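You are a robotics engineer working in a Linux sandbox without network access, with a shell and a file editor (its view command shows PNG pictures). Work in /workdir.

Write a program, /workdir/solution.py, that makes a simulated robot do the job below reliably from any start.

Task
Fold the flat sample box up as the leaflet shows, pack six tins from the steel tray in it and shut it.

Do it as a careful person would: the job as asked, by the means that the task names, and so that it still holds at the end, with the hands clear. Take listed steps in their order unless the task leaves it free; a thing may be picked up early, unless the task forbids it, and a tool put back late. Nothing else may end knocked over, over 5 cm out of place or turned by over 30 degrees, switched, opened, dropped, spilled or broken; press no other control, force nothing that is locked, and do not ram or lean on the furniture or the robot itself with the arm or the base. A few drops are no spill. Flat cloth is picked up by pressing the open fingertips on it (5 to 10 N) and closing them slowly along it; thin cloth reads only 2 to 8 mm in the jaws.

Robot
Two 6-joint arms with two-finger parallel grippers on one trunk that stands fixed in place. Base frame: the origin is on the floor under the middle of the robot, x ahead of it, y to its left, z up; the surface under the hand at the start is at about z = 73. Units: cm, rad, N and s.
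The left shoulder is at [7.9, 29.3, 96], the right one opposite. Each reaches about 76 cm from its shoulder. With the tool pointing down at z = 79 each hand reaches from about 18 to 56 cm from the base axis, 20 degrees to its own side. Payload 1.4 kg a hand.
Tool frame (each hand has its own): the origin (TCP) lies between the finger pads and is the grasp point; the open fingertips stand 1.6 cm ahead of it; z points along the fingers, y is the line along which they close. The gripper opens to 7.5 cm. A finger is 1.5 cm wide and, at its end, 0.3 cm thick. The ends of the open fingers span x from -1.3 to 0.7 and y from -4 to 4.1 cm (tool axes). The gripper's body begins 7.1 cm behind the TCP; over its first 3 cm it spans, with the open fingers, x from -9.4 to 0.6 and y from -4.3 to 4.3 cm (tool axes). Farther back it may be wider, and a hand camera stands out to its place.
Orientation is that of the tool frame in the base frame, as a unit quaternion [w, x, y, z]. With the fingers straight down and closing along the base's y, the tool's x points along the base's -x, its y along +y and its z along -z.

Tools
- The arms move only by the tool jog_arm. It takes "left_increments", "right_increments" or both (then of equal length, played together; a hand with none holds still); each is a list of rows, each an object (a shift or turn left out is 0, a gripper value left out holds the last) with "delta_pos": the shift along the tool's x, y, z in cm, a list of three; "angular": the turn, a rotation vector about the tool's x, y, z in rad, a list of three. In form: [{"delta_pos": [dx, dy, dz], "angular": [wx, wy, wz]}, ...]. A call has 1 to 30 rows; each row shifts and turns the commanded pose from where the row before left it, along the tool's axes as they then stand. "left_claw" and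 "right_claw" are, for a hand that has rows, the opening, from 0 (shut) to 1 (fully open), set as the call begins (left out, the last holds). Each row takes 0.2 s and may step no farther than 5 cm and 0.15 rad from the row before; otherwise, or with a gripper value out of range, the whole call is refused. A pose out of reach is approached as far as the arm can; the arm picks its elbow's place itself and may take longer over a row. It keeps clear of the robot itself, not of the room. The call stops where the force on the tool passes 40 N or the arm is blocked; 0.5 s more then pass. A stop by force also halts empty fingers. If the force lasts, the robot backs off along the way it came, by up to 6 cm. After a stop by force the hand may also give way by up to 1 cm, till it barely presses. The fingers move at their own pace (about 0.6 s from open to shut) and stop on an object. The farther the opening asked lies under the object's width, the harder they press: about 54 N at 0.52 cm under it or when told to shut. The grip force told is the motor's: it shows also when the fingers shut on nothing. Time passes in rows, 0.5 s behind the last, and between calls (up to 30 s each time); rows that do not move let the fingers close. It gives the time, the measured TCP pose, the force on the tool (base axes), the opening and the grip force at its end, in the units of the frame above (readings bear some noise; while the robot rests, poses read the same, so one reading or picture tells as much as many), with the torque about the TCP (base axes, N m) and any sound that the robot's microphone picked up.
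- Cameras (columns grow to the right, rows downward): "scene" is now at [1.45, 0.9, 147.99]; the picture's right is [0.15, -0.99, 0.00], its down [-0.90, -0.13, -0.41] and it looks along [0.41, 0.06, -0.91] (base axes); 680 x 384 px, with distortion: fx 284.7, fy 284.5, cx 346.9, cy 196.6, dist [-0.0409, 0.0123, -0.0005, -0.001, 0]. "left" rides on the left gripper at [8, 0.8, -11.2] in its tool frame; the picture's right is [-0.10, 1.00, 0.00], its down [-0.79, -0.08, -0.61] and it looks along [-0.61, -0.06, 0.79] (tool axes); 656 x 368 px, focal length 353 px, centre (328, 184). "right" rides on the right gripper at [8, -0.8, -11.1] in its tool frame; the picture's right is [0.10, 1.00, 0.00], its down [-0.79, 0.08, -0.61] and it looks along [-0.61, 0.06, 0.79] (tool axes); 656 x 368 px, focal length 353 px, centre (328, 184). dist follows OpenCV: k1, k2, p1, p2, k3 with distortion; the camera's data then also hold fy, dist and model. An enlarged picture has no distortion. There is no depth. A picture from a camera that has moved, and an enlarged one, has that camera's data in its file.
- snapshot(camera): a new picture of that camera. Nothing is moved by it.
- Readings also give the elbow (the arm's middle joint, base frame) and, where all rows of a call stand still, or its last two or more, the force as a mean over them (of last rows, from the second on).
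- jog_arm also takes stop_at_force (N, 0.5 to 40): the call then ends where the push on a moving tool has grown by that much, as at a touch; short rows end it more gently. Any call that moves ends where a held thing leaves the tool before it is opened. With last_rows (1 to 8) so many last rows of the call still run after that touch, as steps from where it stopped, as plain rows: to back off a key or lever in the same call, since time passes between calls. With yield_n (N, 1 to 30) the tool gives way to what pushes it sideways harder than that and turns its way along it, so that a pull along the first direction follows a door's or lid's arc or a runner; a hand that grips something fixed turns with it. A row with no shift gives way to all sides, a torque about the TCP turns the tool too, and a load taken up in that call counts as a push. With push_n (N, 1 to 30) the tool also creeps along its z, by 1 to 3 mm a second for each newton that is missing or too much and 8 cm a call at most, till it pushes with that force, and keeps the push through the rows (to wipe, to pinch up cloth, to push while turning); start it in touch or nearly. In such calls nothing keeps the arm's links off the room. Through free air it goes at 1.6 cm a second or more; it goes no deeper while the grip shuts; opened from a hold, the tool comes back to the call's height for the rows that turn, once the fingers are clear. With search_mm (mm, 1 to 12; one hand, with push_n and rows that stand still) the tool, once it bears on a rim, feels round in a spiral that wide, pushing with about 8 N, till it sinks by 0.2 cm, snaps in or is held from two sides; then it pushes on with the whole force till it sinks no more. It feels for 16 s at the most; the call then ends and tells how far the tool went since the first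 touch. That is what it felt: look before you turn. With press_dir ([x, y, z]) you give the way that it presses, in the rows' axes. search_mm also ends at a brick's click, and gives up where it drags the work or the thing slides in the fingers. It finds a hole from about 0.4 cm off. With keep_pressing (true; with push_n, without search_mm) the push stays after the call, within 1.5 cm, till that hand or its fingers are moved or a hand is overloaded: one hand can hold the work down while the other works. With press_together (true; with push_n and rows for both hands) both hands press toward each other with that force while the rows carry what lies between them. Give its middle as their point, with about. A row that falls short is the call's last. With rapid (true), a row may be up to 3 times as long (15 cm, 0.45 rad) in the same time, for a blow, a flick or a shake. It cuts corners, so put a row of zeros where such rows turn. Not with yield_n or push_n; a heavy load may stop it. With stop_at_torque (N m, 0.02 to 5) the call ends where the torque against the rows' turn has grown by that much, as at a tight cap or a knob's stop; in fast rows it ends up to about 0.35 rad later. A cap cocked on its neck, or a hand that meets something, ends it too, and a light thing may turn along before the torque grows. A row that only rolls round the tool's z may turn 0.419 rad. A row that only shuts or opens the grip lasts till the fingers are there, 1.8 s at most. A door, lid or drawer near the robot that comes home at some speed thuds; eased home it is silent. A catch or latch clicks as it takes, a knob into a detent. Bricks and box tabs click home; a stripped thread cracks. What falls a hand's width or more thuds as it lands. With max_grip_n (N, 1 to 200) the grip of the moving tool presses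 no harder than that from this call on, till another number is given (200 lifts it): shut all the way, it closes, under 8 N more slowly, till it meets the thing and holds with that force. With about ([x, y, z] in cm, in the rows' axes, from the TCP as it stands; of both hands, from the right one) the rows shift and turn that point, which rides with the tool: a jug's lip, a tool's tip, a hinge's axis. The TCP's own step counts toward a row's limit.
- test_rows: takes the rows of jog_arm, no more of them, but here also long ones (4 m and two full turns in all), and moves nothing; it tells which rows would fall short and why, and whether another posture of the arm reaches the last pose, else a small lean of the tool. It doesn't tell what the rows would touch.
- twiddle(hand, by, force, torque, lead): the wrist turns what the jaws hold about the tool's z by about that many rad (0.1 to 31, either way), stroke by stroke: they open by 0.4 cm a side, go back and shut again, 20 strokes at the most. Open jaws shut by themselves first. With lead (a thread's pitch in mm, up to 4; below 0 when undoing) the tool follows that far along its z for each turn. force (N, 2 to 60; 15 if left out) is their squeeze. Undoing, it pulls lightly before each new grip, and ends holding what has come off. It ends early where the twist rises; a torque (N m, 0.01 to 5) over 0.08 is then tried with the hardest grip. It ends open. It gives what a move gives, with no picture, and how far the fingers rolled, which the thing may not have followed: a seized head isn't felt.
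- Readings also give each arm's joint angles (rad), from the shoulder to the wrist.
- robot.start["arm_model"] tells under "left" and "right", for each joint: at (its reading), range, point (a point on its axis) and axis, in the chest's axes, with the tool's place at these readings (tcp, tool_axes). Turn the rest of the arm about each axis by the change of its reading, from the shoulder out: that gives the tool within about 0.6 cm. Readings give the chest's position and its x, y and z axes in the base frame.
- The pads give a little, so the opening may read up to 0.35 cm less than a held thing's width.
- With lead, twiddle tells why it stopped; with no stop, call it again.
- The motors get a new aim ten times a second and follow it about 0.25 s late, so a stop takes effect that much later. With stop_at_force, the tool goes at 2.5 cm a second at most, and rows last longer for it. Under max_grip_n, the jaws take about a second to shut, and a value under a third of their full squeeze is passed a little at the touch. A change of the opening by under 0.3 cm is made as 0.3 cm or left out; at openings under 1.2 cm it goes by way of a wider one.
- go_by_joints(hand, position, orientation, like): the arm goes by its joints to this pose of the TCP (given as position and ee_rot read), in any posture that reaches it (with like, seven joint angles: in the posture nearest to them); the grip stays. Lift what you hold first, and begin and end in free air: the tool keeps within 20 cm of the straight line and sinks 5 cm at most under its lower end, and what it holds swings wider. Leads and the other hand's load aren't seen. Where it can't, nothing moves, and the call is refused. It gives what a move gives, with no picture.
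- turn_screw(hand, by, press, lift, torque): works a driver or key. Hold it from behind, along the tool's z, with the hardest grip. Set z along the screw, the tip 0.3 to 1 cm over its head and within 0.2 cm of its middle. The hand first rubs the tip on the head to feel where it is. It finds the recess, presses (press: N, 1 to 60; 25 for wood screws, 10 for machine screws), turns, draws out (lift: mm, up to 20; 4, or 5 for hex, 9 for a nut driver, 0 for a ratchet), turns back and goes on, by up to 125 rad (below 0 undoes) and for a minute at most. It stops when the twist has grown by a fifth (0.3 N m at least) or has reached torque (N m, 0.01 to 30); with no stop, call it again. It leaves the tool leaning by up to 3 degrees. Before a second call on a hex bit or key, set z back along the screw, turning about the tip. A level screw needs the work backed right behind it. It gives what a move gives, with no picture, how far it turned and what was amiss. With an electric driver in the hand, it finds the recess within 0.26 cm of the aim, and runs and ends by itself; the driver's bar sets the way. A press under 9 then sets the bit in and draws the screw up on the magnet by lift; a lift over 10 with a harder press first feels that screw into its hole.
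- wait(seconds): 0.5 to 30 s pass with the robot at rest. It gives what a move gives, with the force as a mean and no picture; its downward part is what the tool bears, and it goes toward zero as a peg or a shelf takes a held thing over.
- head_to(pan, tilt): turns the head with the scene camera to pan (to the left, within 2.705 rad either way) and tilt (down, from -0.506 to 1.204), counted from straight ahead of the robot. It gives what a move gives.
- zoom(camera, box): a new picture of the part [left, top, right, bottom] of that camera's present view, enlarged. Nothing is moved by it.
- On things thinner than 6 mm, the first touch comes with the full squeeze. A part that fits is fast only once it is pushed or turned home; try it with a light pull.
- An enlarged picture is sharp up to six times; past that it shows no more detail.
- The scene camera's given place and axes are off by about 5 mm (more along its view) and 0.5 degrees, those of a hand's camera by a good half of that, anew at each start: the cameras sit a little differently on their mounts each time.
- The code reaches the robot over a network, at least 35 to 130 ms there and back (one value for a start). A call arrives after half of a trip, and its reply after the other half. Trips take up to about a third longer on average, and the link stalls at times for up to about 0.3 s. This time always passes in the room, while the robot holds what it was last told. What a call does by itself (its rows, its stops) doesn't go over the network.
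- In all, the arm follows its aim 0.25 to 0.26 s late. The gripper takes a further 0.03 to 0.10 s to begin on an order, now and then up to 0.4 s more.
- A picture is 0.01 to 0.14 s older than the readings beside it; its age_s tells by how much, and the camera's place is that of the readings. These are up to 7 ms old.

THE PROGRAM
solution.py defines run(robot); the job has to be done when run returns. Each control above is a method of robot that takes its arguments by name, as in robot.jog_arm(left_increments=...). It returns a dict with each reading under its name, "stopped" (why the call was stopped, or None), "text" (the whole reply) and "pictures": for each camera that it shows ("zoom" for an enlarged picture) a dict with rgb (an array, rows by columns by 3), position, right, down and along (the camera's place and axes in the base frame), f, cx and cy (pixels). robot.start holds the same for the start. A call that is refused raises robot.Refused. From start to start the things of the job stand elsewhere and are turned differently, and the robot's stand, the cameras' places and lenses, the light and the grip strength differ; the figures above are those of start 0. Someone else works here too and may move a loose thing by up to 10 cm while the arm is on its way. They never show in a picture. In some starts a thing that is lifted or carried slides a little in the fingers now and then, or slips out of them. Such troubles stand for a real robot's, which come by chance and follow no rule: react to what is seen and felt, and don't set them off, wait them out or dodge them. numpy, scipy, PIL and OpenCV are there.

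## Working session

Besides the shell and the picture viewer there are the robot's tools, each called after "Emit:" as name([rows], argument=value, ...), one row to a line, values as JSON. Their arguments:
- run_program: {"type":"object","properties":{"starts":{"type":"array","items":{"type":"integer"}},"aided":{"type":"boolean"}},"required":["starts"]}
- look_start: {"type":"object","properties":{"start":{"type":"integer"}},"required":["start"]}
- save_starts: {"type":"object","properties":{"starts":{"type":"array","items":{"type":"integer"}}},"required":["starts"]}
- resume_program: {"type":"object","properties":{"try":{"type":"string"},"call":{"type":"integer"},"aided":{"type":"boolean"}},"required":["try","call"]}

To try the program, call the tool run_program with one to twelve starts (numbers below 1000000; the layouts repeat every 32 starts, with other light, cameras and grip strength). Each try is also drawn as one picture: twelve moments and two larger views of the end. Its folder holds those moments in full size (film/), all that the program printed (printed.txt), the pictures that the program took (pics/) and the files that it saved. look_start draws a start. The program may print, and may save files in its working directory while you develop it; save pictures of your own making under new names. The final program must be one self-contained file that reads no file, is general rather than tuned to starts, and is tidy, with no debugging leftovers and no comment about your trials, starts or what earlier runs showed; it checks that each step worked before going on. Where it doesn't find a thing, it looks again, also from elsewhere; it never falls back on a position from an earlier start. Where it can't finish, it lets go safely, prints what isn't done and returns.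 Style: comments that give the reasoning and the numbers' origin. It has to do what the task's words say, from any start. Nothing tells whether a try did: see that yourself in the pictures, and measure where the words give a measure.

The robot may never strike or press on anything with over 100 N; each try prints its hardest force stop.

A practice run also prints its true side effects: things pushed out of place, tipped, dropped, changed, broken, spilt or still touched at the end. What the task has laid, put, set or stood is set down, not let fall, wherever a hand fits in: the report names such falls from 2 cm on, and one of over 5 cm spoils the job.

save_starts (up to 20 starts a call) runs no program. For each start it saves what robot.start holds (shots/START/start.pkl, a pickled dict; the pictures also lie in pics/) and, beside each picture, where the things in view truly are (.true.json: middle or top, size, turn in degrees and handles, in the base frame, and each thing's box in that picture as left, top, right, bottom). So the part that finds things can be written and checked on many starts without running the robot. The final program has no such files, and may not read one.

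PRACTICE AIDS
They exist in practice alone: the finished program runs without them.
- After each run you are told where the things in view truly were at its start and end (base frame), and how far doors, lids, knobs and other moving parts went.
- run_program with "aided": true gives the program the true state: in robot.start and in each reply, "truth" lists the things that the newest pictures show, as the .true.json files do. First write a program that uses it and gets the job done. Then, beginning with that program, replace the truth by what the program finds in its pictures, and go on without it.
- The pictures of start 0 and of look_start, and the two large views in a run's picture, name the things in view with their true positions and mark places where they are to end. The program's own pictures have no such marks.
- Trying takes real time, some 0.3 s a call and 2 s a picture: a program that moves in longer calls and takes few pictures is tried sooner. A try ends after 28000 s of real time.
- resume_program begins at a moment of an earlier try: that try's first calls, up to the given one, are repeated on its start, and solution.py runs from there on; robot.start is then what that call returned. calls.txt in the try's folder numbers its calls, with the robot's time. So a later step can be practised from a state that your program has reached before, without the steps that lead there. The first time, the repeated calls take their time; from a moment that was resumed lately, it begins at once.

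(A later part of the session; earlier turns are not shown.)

```bash
cd /workdir; cat dev/src/j_job.py dev/src/f_rig.py
```

```text
# ---------------------------------------------------------------- the job
class Unfinished(Exception):
    """A step could not be done, so those after it can't be either."""


SHUT = {"back": 88, "lid": 93, "flap": 87}  # the lid's top then lies level on the walls


class Job(Packer):
    def __init__(self, robot):
        super().__init__(robot)
        self.tab_presses = 0

    def pursue(self, what, attempt, measure, wanted, least, tries):
        """Attempt a step till the measure of it is as wanted. The least will do, if one more attempt doesn't better it."""
        spare = 1
        for _ in range(tries):
            if measure() >= wanted or measure() >= least and not spare:
                return
            try:
                enough = measure() >= least
                attempt()
                spare -= enough
            except Trouble as trouble:
                print(f"While {what}: {trouble}.")
                self.recover()
        if measure() < least:
            raise Unfinished(what)

    def recover(self):
        """Let go of everything and look afresh."""
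        for _ in range(3):
            with suppress(Trouble):
                self.let_go()
                for hand in list(self.carrying):
                    self.put_down(hand)
                return self.survey()
        raise Unfinished("finding the box")

    def begin(self):
        self.play({hand: [self.command(hand, PARKED[hand])] for hand in HANDS}, 20)
        self.survey()

    def fold_in_jaws(self, name):
        parts = ("rim", "inner") if name == "rim" else (name,)
        plan = self.arrange(lambda box: self.plan_pinch(box, name, self.angle(*parts)))
        top = plan.top
        if name == "rim":  # two creases in a row spring back twice as far
            self.expect({"rim": 0.75 * rest_after(top - YIELD), "inner": 0.25 * rest_after(top - YIELD)})
        elif name in SIDES and top > 130:  # pressed home, which bends its ears back a little
            self.expect({name: 82, f"{name} front ear": -8, f"{name} back ear": -8})
        else:
            self.expect({name: rest_after(top)})
        self.pinch(plan)
        self.look(plan.hand)

    def raise_side(self, name):
        # A side stands after three goes, from these angles; the box is first put where all can be reached.
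        if self.angle(name) < FLAT:
            for _ in range(2):
                if not self.shift_box(lambda box: all(self.plan_pinch(box, name, rest) for rest in (0, 17, 36)), settle=True):
                    break
        self.fold_in_jaws(name)

    def fold_ear(self, name):
        turn, place = self.arrange(lambda box: self.plan_ear(box, name, 165))
        self.hold(OTHER[turn.hand], place, 18)
        self.expect({name: 80, NET[name].parent: 84})
        self.turn(turn)
        self.look(turn.hand)

    def front_progress(self):
        """0: the front wall is flat; 1: its end is lifted; 2: it leans; 3: its top is bent over; 4: it is doubled."""
        front, bend = self.angle("front"), self.angle("rim", "inner")
        if front > 80 and bend > 160:
            return 4
        if front > 20 and bend > 40:
            return 3
        return 2 if front > 28 else 1 if bend > 14.5 else 0

    def scoop_front(self):
        push, place = self.arrange(self.plan_scoop)
        self.hold(OTHER[push.hand], place, 22)
        self.expect({"front": 42, "rim": self.angle("rim") + 3, "inner": self.angle("inner") + 2})
        poses = self.push(push)
        self.move(push.hand, [*poses[-2:], shifted(poses[-1], 3 * Z + self.world.box()[:3, 1])])
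        self.look(push.hand)

    def bend_front(self):
        turn = self.arrange(lambda box: self.plan_bend(box, 112))
        self.unhold(OTHER[turn.hand])
        self.expect({"front": self.angle("front") - 5, "rim": 43, "inner": 8})
        self.turn(turn)
        self.look(turn.hand)

    def roll_front(self):
        push, place = self.arrange(self.plan_roll)
        self.hold(OTHER[push.hand], place, 22)
        square = dict.fromkeys(("near", "far", "near front ear", "far front ear"), 89)
        self.expect({"front": 90, "rim": 76, "inner": 103, **square}, {"front": 50, "rim": 50, "inner": 40, **square})
        self.roll(push)
        self.look(push.hand)

    def double_front(self):
        (lambda: self.fold_in_jaws("rim"), self.scoop_front, self.bend_front, self.roll_front)[self.front_progress()]()

    def seat_tabs(self):
        """Press on the wall's top till both tabs have clicked: in the middle first, then over each tab."""
        point = np.array([[(0, 5.3, -5.3)[self.tab_presses % 3], 7.25, WALL_HEIGHT + 0.1]])
        hand, place = self.arrange(lambda box: self.plan_press(box, point, DOUBLE_WALL))
        self.expect({"front": 89, "rim": 87, "inner": 92})
        self.press(hand, place, (10, 18, 26, 33))
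        self.tab_presses += 1
        self.look(hand)

    def flatten_ear(self, name):
        push, place = self.arrange(lambda box: self.plan_flatten(box, name))
        self.hold(OTHER[push.hand], place, 14)
        self.expect({name: 93})
        poses = self.push(push)
        self.move(push.hand, [*poses[-3:], shifted(poses[-1], 5 * Z)], speed=8)
        self.look(push.hand)

    def lid_progress(self):
        """0: the back wall lies flat; 1: it leans; 2: the lid is ajar with its flap inside; 3: it is shut."""
        slope = self.angle("back", "lid")
        if self.angle("flap") > 70 and slope > 160:
            return 3 if slope > 175 else 2
        return int(self.angle("back") > 25)

    def lift_lid(self):
        turn, place = self.arrange(self.plan_lift)
        self.hold(OTHER[turn.hand], place, 20)
        self.expect({"back": 37, "lid": 0, "flap": self.angle("flap")})
        self.turn(turn)

    def close_lid(self):
        push, place, tuck = self.arrange(self.plan_close)
        self.hold(tuck.hand, place, 16)
        flap = self.angle("flap")
        self.expect(SHUT, {"back": 87, "lid": 80, "flap": 85}, {"back": 87, "lid": 88, "flap": flap}, {"back": 50, "lid": 53, "flap": flap})
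        self.close(push, tuck)

    def press_lid(self):
        points = apply(self.folded(np.eye(4))["lid"], [[u, FLAP_V + 2, 0] for u in (0, 3, -3)])
        hand, place = self.arrange(lambda box: self.plan_press(box, points, ("lid", "flap")))
        self.expect(SHUT)
        self.press(hand, place, (10, 14))

    def shut_lid(self):
        (self.lift_lid, self.close_lid, self.press_lid)[self.lid_progress()]()
        self.survey()

    def steps(self):
        """The job in the leaflet's order: what is being done, the attempt, its measure, the wanted and least measure, the tries."""
        def by_angle(what, attempt, name, *rest):
            return what, lambda: attempt(name), lambda: self.angle(name), *rest

        ears = [f"{side} {end} ear" for end in ("back", "front") for side in ("far", "near")]
        return [("finding the box", self.begin, lambda: bool(self.first_sight), 1, 1, 2),
                *(by_angle(f"raising the {name} side", self.raise_side, name, 76, 66, 11) for name in SIDES),
                *(by_angle(f"folding the {name} in", self.fold_ear, name, 70, 60, 5) for name in ears),
                ("doubling the front wall", self.double_front, self.front_progress, 4, 4, 14),
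                ("locking the tabs", self.seat_tabs, lambda: self.tab_presses >= (1 if self.clicks >= 2 else 3), 1, 1, 6),
                # Wings and flap can only be creased against the table, so before the back wall rises.
                *(by_angle(f"folding the {name} in", self.fold_in_jaws, name, 86, 80, 10) for name in ("far wing", "near wing")),
                by_angle("folding the flap in", self.fold_in_jaws, "flap", 42, 36, 8),
                *(by_angle(f"pressing the {name} home", self.flatten_ear, name, 87, 80, 4) for name in ears[:2]),
                ("packing the tins", self.pack, lambda: len(self.room.packed), TIN_COUNT, TIN_COUNT, 8),
                ("shutting the lid", self.shut_lid, self.lid_progress, 3, 3, 9)]


def run(robot):
    job = Job(robot)
    steps = job.steps()
    try:
        while steps:
            job.pursue(*steps[0])
            steps.pop(0)
        print("The box is folded, holds six tins and is shut.")
    except Unfinished as step:
        print(f"Failed at {step}. Not done: " + "; ".join(what for what, *_ in steps) + ".")
        job.let_go()
    for hand in HANDS:
        with suppress(Trouble):
            job.park(hand)


# ---------------------------------------------------------------- moving and looking
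class Trouble(Exception):
    """A step did not go as it should."""


def shifted(pose, by):
    return frame(pose[:3, :3], pose[:3, 3] + by)


def between(a, b, share):
    turn = rot(share * rotvec(a[:3, :3].T @ b[:3, :3]))
    return frame(a[:3, :3] @ turn, a[:3, 3] + share * (b[:3, 3] - a[:3, 3]))


def gap_between(a, b):
    """Distance and angle between two poses."""
    return np.linalg.norm(b[:3, 3] - a[:3, 3]), np.linalg.norm(rotvec(a[:3, :3].T @ b[:3, :3]))


def read_pose(reply, hand):
    return frame(Rotation.from_quat(np.roll(reply[hand + "_ee_rot"], -1)).as_matrix(), reply[hand + "_position"])


STIFFNESS = np.array([300.0, 380.0, 290.0, 13.0, 11.0, 12.0])  # N m per rad
GIVE = 0.01  # cm per N that pads and gears give, unseen by the readings
TIN_GRIP = np.array([-0.25, 0, 0.9])  # where a tin's axis crosses the pads
OTHER = {"left": "right", "right": "left"}
# Where the hands wait: high, and out of the head camera's way.
PARKED = {"left": frame(axes(-Z, [-1, -0.3, 0]), [30, 38, 99]), "right": frame(axes(-Z, -X), [32, -46, 99])}


class Rig:
    """The robot's calls in terms of true poses, and the world model kept up with them."""

    def __init__(self, robot):
        self.robot, self.world = robot, World()
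        self.last = robot.start
        self.world.note_readings(self.last)
        self.aim = {hand: read_pose(self.last, hand) for hand in HANDS}  # as commanded
        self.room = Room()
        self.held = {}  # the true poses of hands that hold the box
        self.carrying = {}  # for a hand that has a tin: where it took it
        self.clicks = 0

    def call(self, name, **arguments):
        try:
            reply = getattr(self.robot, name)(**arguments)
        except self.robot.Refused as refusal:
            raise Trouble(f"{name} was refused: {refusal}") from refusal
        self.clicks += sum(line.count("click") for line in reply["text"].split("heard:")[1:])
        if "left_position" in reply:
            self.last = reply
            self.world.note_readings(reply)
        return reply

    def command(self, hand, pose, push=None, at=None):
        """What to command for the tool to be at this pose while it pushes with a force at a point."""
        if push is None:
            return self.world.reading_for(hand, pose)
        reading = self.world.reading_for(hand, shifted(pose, GIVE * push))
        q = arm_angles(hand, reading)[0]
        unloaded, points, joint_axes = arm_chain(hand, q)
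        at = apply(pose, TIP * Z) if at is None else at
        torque = np.sum(joint_axes * np.cross(at - points, push), 1) / 100
        return arm_chain(hand, q + torque / STIFFNESS)[0] @ inverse(unloaded) @ reading

    def play(self, paths, speed, **options):
        """Run through commanded poses, both hands in step, at about speed cm/s."""
        paths = {hand: [self.aim[hand], *path] for hand, path in paths.items()}
        legs = max(map(len, paths.values())) - 1
        rows = {hand: [path[0]] for hand, path in paths.items()}
        for leg in range(legs):
            ends = {hand: (path[min(leg, len(path) - 1)], path[min(leg + 1, len(path) - 1)]) for hand, path in paths.items()}
            shift, turn = np.max([gap_between(*pair) for pair in ends.values()], 0)
            count = int(max(1, np.ceil(max(shift, 8 * turn) / (0.2 * speed)), np.ceil(max(shift / 4.5, turn / 0.14))))
            for hand, pair in ends.items():
                rows[hand] += [between(*pair, (k + 1) / count) for k in range(count)]
        total = max(map(len, rows.values())) - 1
        for first in range(0, total, 30):
            steps = {hand + "_increments": [{"delta_pos": d[:3, 3].tolist(), "angular": rotvec(d[:3, :3]).tolist()}
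                                            for d in (inverse(a) @ b for a, b in zip(poses[first:first + 30], poses[first + 1:]))]
                     for hand, poses in rows.items()}
            reply = self.call("jog_arm", **steps, **options)
            cut_short = reply["stopped"] or "out of reach" in reply["text"]
            for hand in rows:
                self.aim[hand] = read_pose(reply, hand) if cut_short else rows[hand][min(first + 30, total)]
            if cut_short:
                raise Trouble(reply["stopped"] or "a pose was out of reach")
        return reply

    def move(self, hand, poses, speed=10, opening=None, grip=None, push=None):
        options = {} if opening is None else {hand + "_claw": float(np.clip(opening / OPEN, 0, 1))}
        if grip is not None:
            options["max_grip_n"] = grip
        return self.play({hand: [self.command(hand, pose, push) for pose in np.reshape(poses, (-1, 4, 4))]}, speed, **options)

    def set_jaws(self, hand, opening, grip=None, rows=3):
        options = {hand + "_claw": float(np.clip(opening / OPEN, 0, 1)), **({} if grip is None else {"max_grip_n": grip})}
        return self.play({hand: [self.aim[hand]] * rows}, 10, **options)

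    def force(self, hand):
        return np.array(self.last[hand + "_wrist_force"])

    def bear_down(self, hand, pose, at, force, split=None):
        """Press on something level, by feel. Gives the pose at which the tool just bears.

        With split (a level direction and a distance), both open fingertips are
        to bear: the hand is rocked till the load lies that far from between them.
        """
        _, points, joint_axes = arm_chain(hand, arm_angles(hand, pose)[0])
        levers = np.cross(joint_axes, at - points)
        stiffness = np.linalg.inv(levers.T @ (levers / STIFFNESS[:, None]) / 100 + GIVE * np.eye(3))[2, 2]
        # The tips must stick before the joints are commanded to take a load, or they would stray.
        for sink in 3 / stiffness + np.arange(8) * max(0.2, 5 / stiffness):
            self.move(hand, shifted(pose, -sink * Z), speed=3)
            if self.force(hand)[2] > 6:
                break
        else:
            raise Trouble("nothing to press on")
        sink, rock, step = sink - (self.force(hand)[2] - 1) / stiffness, 0.0, 0.0
        axis, most = np.cross(split[0], Z) if split else X, 1.0
        for _ in range(6):
            seated = shifted(turn_about(at, rock * axis) @ pose, -sink * Z)
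            self.play({hand: [self.command(hand, seated, -force * Z, at)]}, 4)
            felt = self.force(hand)[2] - 1
            off = 100 * (self.last[hand + "_moment"] @ axis) / max(felt, 8) - split[1] if split else 0.0
            # Once both tips bear, a degree moves the load from one to the other, so the steps halve.
            most /= 2 if off * step < 0 else 1
            # Beyond the table's edge the second tip never bears; 2.4 degrees put it well below the card.
            step = 0.0 if -2 < off < 0.8 else np.clip(rock + rad(most) * np.sign(off), -0.07, 0.042) - rock
            if abs(felt - force) < 4 and abs(step) < 0.003:
                break
            sink += np.clip((force - felt) / stiffness, -0.4, 0.4) - 0.25 * OPEN * min(step, 0)
            rock += step
        return seated

    def steer(self, targets, speed=7, push=None, **options):
        """A step to true poses under a load that changes slowly, as that of a yielding crease does.

        Each joint is commanded as far beyond its goal as it last trailed its command.
        """
        paths = {}
        for hand, pose in targets.items():
            trail = arm_angles(hand, self.aim[hand])[0] - arm_angles(hand, read_pose(self.last, hand))[0]
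            reading = self.command(hand, pose, (push or {}).get(hand))
            q = arm_angles(hand, reading)[0]
            paths[hand] = [arm_chain(hand, q + trail)[0] @ inverse(arm_chain(hand, q)[0]) @ reading]
        return self.play(paths, speed, **options)

    def here(self, hand):
        """The true pose at which the tool is meant to rest."""
        return self.world.pose_for(hand, self.aim[hand])

    def balls(self, hand):
        return arm_balls(hand, self.world.tool(hand), self.world.true_joints(hand), self.world.opening[hand])

    def route(self, hand, goal, opening):
        """The shortest clear way through free air: straight in the joints, by way of a place near each end."""
        start = self.here(hand)
        stage = Stage(max(opening, self.world.opening[hand]), self.world.frames(), other=self.balls(OTHER[hand]))
        # An end that is a little tight must not rule out every way.
        need = min(0.3, self.room.spare(hand, np.array([[start], [goal]]), [stage]).min() - 0.15)

        def line(a, b):
            return np.array([arm_chain(hand, a + t * (b - a))[0] for t in np.linspace(0, 1, 2 + int(np.abs(b - a).max() / 0.07))[1:]])

        def clear(a, b):
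            return self.room.spare(hand, line(a, b)[:, None], [stage]).min() >= need

        def around(pose):
            """Joint angles for the pose, and for places higher up, drawn back and aside that can be reached from it."""
            inward = unit((arm_base(hand) - pose[:3, 3]) * [1, 1, 0])
            shifts = [height * (Z + share * inward) for height in (0, 6, 12, 20) for share in (0, 0.6)]
            shifts += [height * Z + way for height in (0, 5) for way in (-5 * pose[:3, 2], -10 * pose[:3, 2], 7 * X, -7 * X, 7 * Y, -7 * Y)]
            q, room = self.room.reach(hand, frames_of(pose[:3, :3], pose[:3, 3] + np.array(shifts[1:])))
            return [q[0]] + [via for via in q[1:][room[1:] > 0.06] if clear(q[0], via)]

        def ways():
            yield arm_angles(hand, np.array([start, goal]))[0]
            firsts, lasts = around(start), around(goal)
            for middle in ([], [arm_angles(hand, PARKED[hand])[0]]):
                found = [np.array([firsts[0], a, *middle, b, lasts[0]]) for a in firsts for b in lasts]
                yield from sorted(found, key=lambda q: np.linalg.norm(np.diff(q, axis=0), axis=1).sum())[::1 + len(found) // 150]

        for q in ways():
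            legs = [(a, b) for a, b in zip(q, q[1:]) if np.any(a != b)]
            if all(clear(a, b) for a, b in sorted(legs, key=lambda leg: -np.abs(leg[0] - leg[1]).max())):
                return [pose for a, b in legs for pose in line(a, b)][:-1] + [goal]
        return None

    def travel(self, hand, goal, opening=None):
        opening = self.world.opening[hand] if opening is None else opening
        poses = self.route(hand, goal, opening)
        if poses is None:
            raise Trouble(f"no clear way for the {hand} hand")
        self.move(hand, [*poses[:-1][1::2], poses[-1]], speed=22, opening=opening)
        # In free air the tool follows within 0.5 cm; more means that a stop has changed the robot's command.
        shift, turn = gap_between(self.aim[hand], read_pose(self.last, hand))
        if shift > 0.7 or turn > 0.03:
            self.aim[hand] = read_pose(self.last, hand)
            self.move(hand, goal)

    def unhold(self, hand):
        if hand in self.held:
            pose = self.held.pop(hand)
            self.move(hand, [pose, shifted(pose, 3 * Z)], speed=8)

    def draw_back(self, hand, pose):
        """Withdraw by 5 cm: along the fingers and up, or as nearly so as the arm can."""
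        inward = unit((arm_base(hand) - pose[:3, 3]) * [1, 1, 0])
        ends = [shifted(pose, 5 * unit(way)) for way in (0.4 * Z - pose[:3, 2], -pose[:3, 2], Z, Z + 0.6 * inward, Z - 0.6 * inward, Z + 1.5 * inward)]
        self.move(hand, max(ends, key=lambda end: min(self.room.reach(hand, end)[1], 0.05)), speed=7)

    def park(self, hand):
        """Take a hand out of the way. Where the model knows no clear way from it, it first draws back."""
        self.unhold(hand)
        for _ in range(4):
            here = self.here(hand)
            if gap_between(here, PARKED[hand])[0] < 3:
                return
            with suppress(Trouble):
                if self.route(hand, PARKED[hand], self.world.opening[hand]):
                    return self.travel(hand, PARKED[hand])
                self.draw_back(hand, here)
        raise Trouble(f"no clear way to park the {hand} hand")
```

```bash
cd /workdir; cat dev/src/e_world.py dev/src/g_eyes.py
```

```text
# ---------------------------------------------------------------- what is where
TABLE_Z = 73.0
HANDS = ("left", "right")


def blocks(**sizes):
    ends = np.cumsum(list(sizes.values()))
    return {name: np.arange(end - size, end) for (name, size), end in zip(sizes.items(), ends)}


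# The state, in cm and degrees. A joint truly stands at its reading plus a fixed
# offset plus a small play that changes as it moves; a mount is a camera's error.
SLOT = blocks(box=6, creases=len(CREASES), scene_mount=6, left_offset=6, left_play=6, left_mount=6,
              right_offset=6, right_play=6, right_mount=6)
SLOT.update({name: SLOT["creases"][[k]] for k, name in enumerate(CREASES)})
PLAY = np.array([0.12, 0.12, 0.15, 0.3, 0.3, 0.2])
# The hand cameras' places in their tool frames; the pictures' own are noisy.
LENS = {hand: frame(Rotation.from_matrix(np.array([[0.098 * s, -0.787, -0.609], [0.995, 0.078 * s, 0.059 * s],
                                                   [0, -0.612, 0.791]])).as_matrix(), [8.0, -0.79 * s, -11.2])
        for hand, s in SIGN.items()}


def carried_by(crease):
    """For each panel: does it turn with this crease?"""
    def hangs(name):
        return name is not None and (name == crease or hangs(NET[name].parent))
    return np.array([hangs(name) for name in NET])


CARRIED = {name: carried_by(name) for name in CREASES}


def twists(pose_of, x, slots):
    """How a pose moves (shift at the origin, turn) per unit of each of these state values."""
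    back, result = inverse(pose_of(x)), []
    for k in slots:
        nudged = x.copy()
        nudged[k] += 1e-4
        d = (pose_of(nudged) @ back) / 1e-4
        result.append([*d[:3, 3], d[2, 1], d[0, 2], d[1, 0]])
    return np.array(result).T


class World:
    """A Kalman filter over the box, its creases, and the errors of arms and cameras."""

    def __init__(self):
        spread = np.zeros(SLOT["right_mount"][-1] + 1)
        spread[SLOT["box"]] = 1
        spread[SLOT["creases"]] = 0.3
        spread[SLOT["scene_mount"]] = [0.5, 0.5, 0.8, 0.5, 0.5, 0.5]
        for hand in HANDS:
            spread[SLOT[hand + "_offset"]] = [1.0, 1.3, 1.5, 3.0, 2.0, 2.0]
            spread[SLOT[hand + "_play"]] = PLAY
            spread[SLOT[hand + "_mount"]] = [0.2, 0.2, 0.25, 0.3, 0.3, 0.3]
        self.x, self.cov = np.zeros(len(spread)), np.diag(spread ** 2)
        self.joints, self.opening = {}, {}

    def assume(self, name, value, spread):
        """Forget what was known of a part of the state, and take this instead."""
        slots = SLOT[name]
        self.cov[slots, :] = self.cov[:, slots] = 0
        self.cov[slots, slots] = np.square(spread)
        self.x[slots] = value

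    def doubt(self, name, spread):
        self.cov[SLOT[name], SLOT[name]] += np.square(spread)

    def put_box(self, pose, shift):
        """The box lies on the table within about shift cm of this pose."""
        self.assume("box", [*pose[:2, 3], 0, 0, 0, deg(yaw_of(pose))], [shift, shift, 0.03, 0.1, 0.1, 1 + 2.5 * shift])

    def supposing(self, shape, pose=None, shift=0.6, wander=3.0):
        """A copy in which some creases are about at the angles of shape, and the box about at pose.

        The other folded creases may have wandered by so many degrees, as they do whenever the card is handled.
        """
        world = copy(self)
        world.x, world.cov = self.x.copy(), self.cov.copy()
        for name, angle in self.angles().items():
            if name in shape:
                world.assume(name, shape[name], 3 if name in ("rim", "inner") else 5)
            else:
                k = SLOT[name][0]
                world.cov[k, k] = max(world.cov[k, k], (wander if abs(angle) > 3 else 0.3) ** 2)
        if pose is not None:
            world.put_box(pose, shift)
        return world

    def note_readings(self, reply):
        for hand in HANDS:
            q = np.delete(reply[hand + "_joint angles"], 2)
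            # The play is new after about half a radian of travel.
            keep = np.exp(-np.abs(q - self.joints.get(hand, q)) / 0.5)
            slots = SLOT[hand + "_play"]
            self.x[slots] *= keep
            self.cov[slots, :] *= keep[:, None]
            self.cov[:, slots] *= keep
            self.cov[slots, slots] += PLAY ** 2 * (1 - keep ** 2)
            self.joints[hand], self.opening[hand] = q, reply[hand + "_grip_width"]

    def box(self, x=None):
        b = (self.x if x is None else x)[SLOT["box"]]
        return frame(rot(Z * rad(b[5])) @ rot(rad([b[3], b[4], 0])), b[:3] + TABLE_Z * Z)

    def angles(self, x=None):
        return dict(zip(CREASES, (self.x if x is None else x)[SLOT["creases"]]))

    def frames(self, x=None):
        return panel_frames(self.angles(x), self.box(x))

    def joint_error(self, hand, q, x):
        return rad(x[SLOT[hand + "_offset"]] + x[SLOT[hand + "_play"]] + sag(hand, q))

    def true_joints(self, hand, x=None):
        return self.joints[hand] + self.joint_error(hand, self.joints[hand], self.x if x is None else x)

    def tool(self, hand, x=None):
        """Where the tool truly is."""
        return arm_chain(hand, self.true_joints(hand, x))[0]

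    def reading_for(self, hand, pose):
        """The pose to command for the tool to be truly at this one."""
        q = arm_angles(hand, pose)[0]
        return arm_chain(hand, q - self.joint_error(hand, q, self.x))[0] @ inverse(arm_chain(hand, q)[0]) @ pose

    def pose_for(self, hand, reading):
        q = arm_angles(hand, reading)[0]
        return arm_chain(hand, q + self.joint_error(hand, q, self.x))[0] @ inverse(arm_chain(hand, q)[0]) @ reading

    def camera(self, view, x=None):
        x = self.x if x is None else x
        mount = x[SLOT[view.camera + "_mount"]]
        if view.camera == "scene":
            return frame(rot(rad(mount[3:])) @ view.pose[:3, :3], view.pose[:3, 3] + mount[:3])
        return self.tool(view.camera, x) @ LENS[view.camera] @ frame(rot(rad(mount[3:])), mount[:3])

    def view(self, camera, picture):
        """A picture taken at the last readings, with the arms masked out."""
        view = View(camera, picture)
        pose = self.camera(view)
        for hand in HANDS:
            pieces = arm_pieces(hand, self.true_joints(hand), self.opening[hand])
            for piece in pieces[:5] if hand == camera else pieces:
                view.hide(piece, pose, grow=12 if hand == camera else 3)
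        return view

    def edge_slopes(self, view, x, index, normal):
        """Pixels of these edge points, and how they move along their normals with the state."""
        frames, pose = self.frames(x), self.camera(view, x)
        points = place_cuts(frames, index)[0]
        pixels = view.project(points, pose)
        pull = np.column_stack([np.sum((view.project(points + 0.01 * e, pose) - pixels) * normal, 1) / 0.01 for e in (X, Y, Z)])
        wrench = np.hstack([pull, np.cross(points, pull)])
        slope = np.zeros((len(index), len(x)))
        slope[:, SLOT["box"]] = wrench @ twists(self.box, x, SLOT["box"])
        for name in CREASES:
            axis = rad(frames[name][:3, :3] @ NET[name].axis)
            twist = np.r_[np.cross(apply(frames[name], NET[name].pivot), axis), axis]
            slope[:, SLOT[name][0]] = (wrench @ twist) * CARRIED[name][CUT_PANEL[index]]
        slots = np.concatenate([SLOT[key] for key in SLOT if key.startswith(view.camera + "_")])
        slope[:, slots] = -wrench @ twists(lambda at: self.camera(view, at), x, slots)
        return pixels, slope

    def silhouette(self, view):
        """The area (square cm) of card that this view should show, and that over which its green says otherwise."""
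        pose, frames = self.camera(view), self.frames()
        pixels = np.mgrid[4:view.size[0]:8, 4:view.size[1]:8].reshape(2, -1).T
        pixels = pixels[view.shows(pixels)]
        if not len(pixels):
            return 0.0, 0.0
        table = view.onto_plane(pixels, pose, TABLE_Z)
        share = first_panel_hit(frames, pose[:3, 3], table)
        card = np.isfinite(share)
        beside = np.all(np.abs(apply(inverse(frames["floor"]), table)[:, :2] - [0, -6.5]) < [19, 30], 1)
        area = (8 * np.minimum(share, 1) * ((table - pose[:3, 3]) @ pose[:3, 2]) / view.focal[0]) ** 2
        return area[card].sum(), area[(card | beside) & (card != view.green(pixels[None])[0])].sum()

    def fit(self, view, start=None, rounds=9):
        """Move the state till the model's cut edges lie on those seen (iterated Kalman update).

        Each edge is looked for only as far off as the state's doubt allows, and
        counts the less the farther it lies from what the others say.
        """
        x = (self.x if start is None else start).copy()
        prior = np.linalg.inv(self.cov)
        cov = self.cov
        for turn in range(rounds):
            expected, _, normal = visible_cuts(view, self.camera(view, x), self.frames(x))
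            pixels, slope = self.edge_slopes(view, x, expected, normal)
            reach = np.clip(2.5 * np.sqrt(np.sum(slope @ cov * slope, 1)) + 2.5, 3, 45)
            offset = find_edges(view, pixels, normal, reach)
            index, offset, slope, reach = (a[~np.isnan(offset)] for a in (expected, offset, slope, reach))
            step = np.zeros(len(x))
            for scale in (1.0, 0.6, 0.4, 0.3, 0.25):
                # Neighbouring points share their errors, hence a noise of as much as 1.8 pixels.
                trust = (1 + ((slope @ step - offset) / (scale * reach)) ** 2) ** (-1 if turn < 4 else -2) / 1.8 ** 2
                weight = prior + slope.T @ (slope * trust[:, None])
                step = np.linalg.solve(weight, prior @ (self.x - x) + slope.T @ (trust * offset))
            x += step
            cov = np.linalg.inv(weight) + self.cov * 0.25 ** (turn + 1) * (turn < rounds - 3)
        world = copy(self)
        world.x, world.cov = x, (cov + cov.T) / 2
        return Fit(world, view, expected, index[np.abs(slope @ step - offset) < 1.5], (x - self.x) @ prior @ (x - self.x))


class Fit:
    """A world fitted to a view, and how well it explains that view."""

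    def __init__(self, world, view, expected, found, strain):
        self.world, self.expected, self.found = world, expected, found
        self.card, self.wrong = world.silhouette(view)
        self.agrees = self.wrong < 0.15 * self.card + 5
        self.good = self.agrees and len(found) >= max(12, 0.6 * len(expected))
        self.score = len(found) - 0.7 * (len(expected) - len(found)) - 0.5 * self.wrong - 0.3 * strain

    def doubts(self, name):
        """Are most of the edges missing that this crease should bring into view?"""
        expected, found = (CARRIED[name][CUT_PANEL[index]].sum() for index in (self.expected, self.found))
        return found < 0.5 * expected - 2

    def differs(self, other):
        return np.abs(self.world.x - other.world.x)[SLOT["creases"]].max() > 12


HEAD_POSES = [(-0.2, 1.1), (0.25, 1.0), (-0.55, 0.95)]  # pan and tilt; the first shows box and tray alike
TIN_COUNT = 6
# The lid's wings come down to 8.7 cm from the middle and its flap to v = 5.9. These spots
# keep about a centimetre from them and between the tins, and more between the rows for a finger.
SPOTS = np.array([[u, v, CARD + TIN_HEIGHT / 2] for v in (-3.3, 2.6) for u in (5.55, 0, -5.55)])
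CLEARLY = 6  # the lead in score by which one reading of a picture must beat another


class Eyes(Rig):
    """Looks that tell where things are and what a step has done to the card."""

    def __init__(self, robot):
        super().__init__(robot)
        self.shapes = [{}]  # what the creases may have become since the last look, the likeliest first
        self.calibrated, self.worked = set(), set()  # hands and creases
        self.random = np.random.default_rng(0)
        self.head = None
        self.first_sight = None  # the head's first view, and the box's pose in it
        self.world.put_box(frame(rot(Z * rad(BEST_PLACE[2])), [*BEST_PLACE[:2], TABLE_Z]), 20)  # that is: anywhere

    def snap(self, camera):
        return self.masked(camera, self.call("snapshot", camera=camera)["pictures"][camera])

    def zoom(self, wide, points):
        """An enlarged part of the head's view that shows these points."""
        pixels = wide.project(points, self.world.camera(wide))
        low, high = np.clip([pixels.min(0) - 12, pixels.max(0) + 12], 0, wide.size)
        return self.masked("scene", self.call("zoom", camera="scene", box=[*map(int, low), *map(int, high)])["pictures"]["zoom"])

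    def masked(self, camera, picture):
        """A view in which the robot's plate and the tins in the box and in the hand hide the card."""
        view = self.world.view(camera, picture)
        view.bare = view.hidden.copy()
        if camera == "scene":
            view.hide(box_corners((5, PLATE_FRONT), (-45, 45), (PLATE_TOP,)), self.world.camera(view), grow=2)
        tins = [apply(self.world.box(), middle) for middle in self.room.packed]
        for middle in tins + [apply(self.world.tool(hand), TIN_GRIP) for hand in self.carrying]:
            view.hide(Drum(middle).corners(), self.world.camera(view), grow=4)
        return view

    def expect(self, shape, *others):
        """The creases are about to be bent. They may end in this shape, short of it, beyond it or in one of the others."""
        now = self.world.angles()
        self.worked.update(shape)
        count = 1 + int(max(abs(angle - now[name]) for name, angle in shape.items()) / 15)
        self.shapes = [{name: now[name] + share * (angle - now[name]) for name, angle in shape.items()}
                       for share in (*np.linspace(1, 0, count + 1), 1 + 1 / count)] + list(others)

    def weigh(self, view, worlds):
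        """The world that explains a view best, and whether it does so clearly. In a tie the first wins."""
        fits = [world.fit(view) for world in worlds]
        fits[0].score += CLEARLY / 2
        best = max(fits, key=lambda fit: fit.score)
        return best, not any(fit.differs(best) and fit.score > best.score - CLEARLY for fit in fits)

    def check(self, hand):
        """Just before a touch: place the box anew by this hand's camera, so that the arm's errors cancel."""
        view, box = self.snap(hand), self.world.box()
        for shift in (0.6, 2.0):
            fit = self.world.supposing({}, box, shift, wander=1.5).fit(view)
            if fit.good:
                self.world = fit.world
                moved, turned = gap_between(box, self.world.box())
                if moved > 2.5 or turned > rad(7):
                    raise Trouble("the box has moved")
                return view
        # Some views show few edges; then it must do that the green is where it should be.
        card, wrong = self.world.silhouette(view)
        if wrong > 0.15 * card + 5:
            raise Trouble("the box is not as it was")
        return view

    def look(self, hand):
        """See what a step has done: by this hand's camera if that leaves no doubt, else by the head's."""
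        fit, clear = self.weigh(self.snap(hand), [self.world.supposing(shape, self.world.box(), 1.0) for shape in self.shapes])
        if fit.good and clear:
            self.world, self.shapes = fit.world, [{}]
        else:
            self.survey()

    def survey(self):
        """With both hands out of the way, find the box and all else anew by the head's camera."""
        for hand in HANDS:
            self.park(hand)
        found = False
        for pan, tilt in HEAD_POSES:
            if self.head != (pan, tilt):
                self.call("head_to", pan=pan, tilt=tilt)
                self.head = pan, tilt
                self.world.doubt("scene_mount", [0.1] * 6)
            wide = self.snap("scene")
            close = self.place_box(wide)
            if close:
                found = True
                self.room.standing = find_standing(wide, self.world.camera(wide), self.world.frames()) or self.room.standing
                # The edge is sought before the box comes near it, but with all that is known of the camera by now.
                first, box = self.first_sight = self.first_sight or (wide, self.world.box())
                self.room.put_edge(find_table_edge(first, self.world.camera(first), box))
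                if self.count_tins(wide, close) >= TIN_COUNT:
                    return
        if not found:
            raise Trouble("the box is not to be seen")

    def place_box(self, wide):
        """Find the box by its outline, then its pose and shape by its edges in an enlarged view. Gives that view, or None."""
        before = self.world
        placed = [find_box(wide, before.camera(wide), {**before.angles(), **shape}, before.box(), np.arange(-64, 65, 4))
                  for shape in self.shapes]
        worlds = [before.supposing(shape, pose, 0.8) for shape, (pose, _) in zip(self.shapes, placed)]
        self.world = worlds[int(np.argmax([score for _, score in placed]))]
        close = self.zoom(wide, np.vstack([place_cuts(world.frames(), slice(None))[0] for world in worlds[:1] + [self.world]]))
        fit = self.weigh(close, worlds)[0]
        for name in sorted(self.worked):  # a crease whose panels aren't where they should be may stand at any angle
            if fit.doubts(name):
                others = [fit.world.supposing({name: angle}, fit.world.box()).fit(close) for angle in range(-10, 141, 15)]
                best = max(others, key=lambda other: other.score)
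                fit = best if best.score > fit.score + CLEARLY else fit
        self.world = fit.world if fit.good else before
        if not fit.good:
            return None
        self.shapes = [{}]
        return close

    def count_tins(self, wide, close):
        """Note which tins are packed, which are loose, and where the tray stands. Gives their number."""
        box, room, tins = self.world.box(), self.room, []
        if self.world.angles()["back"] > 20:  # the raised lid hides them, and they are all in by then
            return TIN_COUNT

        def outside(at):
            return NET["floor"].outside(apply(inverse(box), at))

        def search(view, height, points, margin, pitch, least):
            corner = np.min(points, 0)[:2] - margin
            found = find_tins(view, self.world.camera(view), TABLE_Z + height + TIN_HEIGHT, corner, np.max(points, 0)[:2] + margin - corner, pitch)
            return [at for at, score in found if score > least]

        rough = search(wide, TRAY_FLOOR, [[room.edge, -60], [75, 50]], 0, 0.2, 0.5)
        rough = [at for at in rough if outside(at) > 0 and all(slab.outside(at) > 0 for slab in room.standing)]
        while rough:
            near = np.linalg.norm(np.subtract(rough, rough[0]), axis=1) < 20
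            group, rough = np.array(rough)[near], list(np.array(rough)[~near])
            view = self.zoom(wide, np.vstack([group + 8 * way for way in (X, -X, Y, -Y)]))
            tins += [at for at in search(view, TRAY_FLOOR, group, 11, 0.12, 0.55)
                     if outside(at) > 0 and all(np.linalg.norm(at - other) > 3 for other in tins)]
        tray, count = find_tray(tins, room.tray)
        if count > max(1, len(tins) - 2):
            room.put_tray(tray)
        on_tray = [bool(room.tray_parts) and room.tray_parts[0].outside(at) < 0 for at in tins]
        tins = [at if on else at - TRAY_FLOOR * Z for at, on in zip(tins, on_tray)]
        inside = [apply(inverse(box), at) for at in search(close, CARD, apply(box, SPOTS), 6, 0.12, 0.55) if outside(at) < -1.5]
        # A tin that was felt in the jaws till it stood in the box is there, even if shadow hides it.
        unseen = [old for old in room.packed if all(np.linalg.norm(old - at) > 3 for at in inside)]
        tidy = [np.all(np.abs(SPOTS - at) < [1.15, 1.3, 1], 1).any() for at in inside]
        room.packed = [at for at, good in zip(inside, tidy) if good] + unseen[:max(TIN_COUNT - len(inside) - len(tins), 0)]
        room.loose = tins + [apply(box, at) for at, good in zip(inside, tidy) if not good]
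        return len(room.packed) + len(room.loose)

    def calibrate(self, hand):
        """Learn an arm's and its camera's errors from three views of the box, as unlike as the arm allows."""
        turns, seen = leanings((0, 18, 36), 8, 12), []
        targets = apply(self.world.box(), [[0, 0, 0], [-6, 6, 0], [-6, -6, 0]])
        poses = frames_of(turns, targets[:, None] - turns @ apply(LENS[hand], 29 * Z)).reshape(-1, 4, 4)
        q, room = arm_angles(hand, poses)
        keep = (room > 0.25) & (poses[:, 2, 3] > TABLE_Z + 11)  # till then the tips may be 2.5 cm off
        poses, q = poses[keep], q[keep] * [1, 1, 1, 1, 1, 0.6]
        clear = self.room.spare(hand, poses[:, None], [Stage(OPEN, self.world.frames(), other=self.balls(OTHER[hand]))]) > 1.5
        poses, q, before = poses[clear], q[clear], self.world
        for _ in range(min(3, len(poses))):
            merit = cdist(q, seen).min(1) if seen else -np.abs(q[:, 5]) / 2
            k = np.argmax(merit - 0.8 * slant(poses[:, :3, :3]) + self.random.uniform(0, 0.15, len(q)))
            self.travel(hand, poses[k], OPEN)
            view, world = self.snap(hand), self.world
            # The errors may be beyond one fit's reach, so it begins from several guesses.
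            guesses = self.random.multivariate_normal(world.x, world.cov, 8)
            fit = max((world.fit(view, guess) for guess in (world.x, *guesses)), key=lambda fit: fit.score)
            if not fit.good or len(fit.found) < 0.75 * len(fit.expected):
                self.world = before
                raise Trouble(f"the {hand} hand's camera does not see the box as the head's did")
            self.world = fit.world
            seen.append(q[k])
        self.room.offsets[hand] = rad(self.world.x[SLOT[hand + "_offset"]])
        self.calibrated.add(hand)

    def approach(self, hand, place, opening):
        """Take a hand to a pose given in the box frame, with the other out of the way unless it holds, and look from there."""
        if OTHER[hand] not in self.held:
            self.park(OTHER[hand])
        self.unhold(hand)
        if hand not in self.calibrated:
            self.calibrate(hand)
        self.travel(hand, self.world.box() @ place, opening)
        self.check(hand)
```

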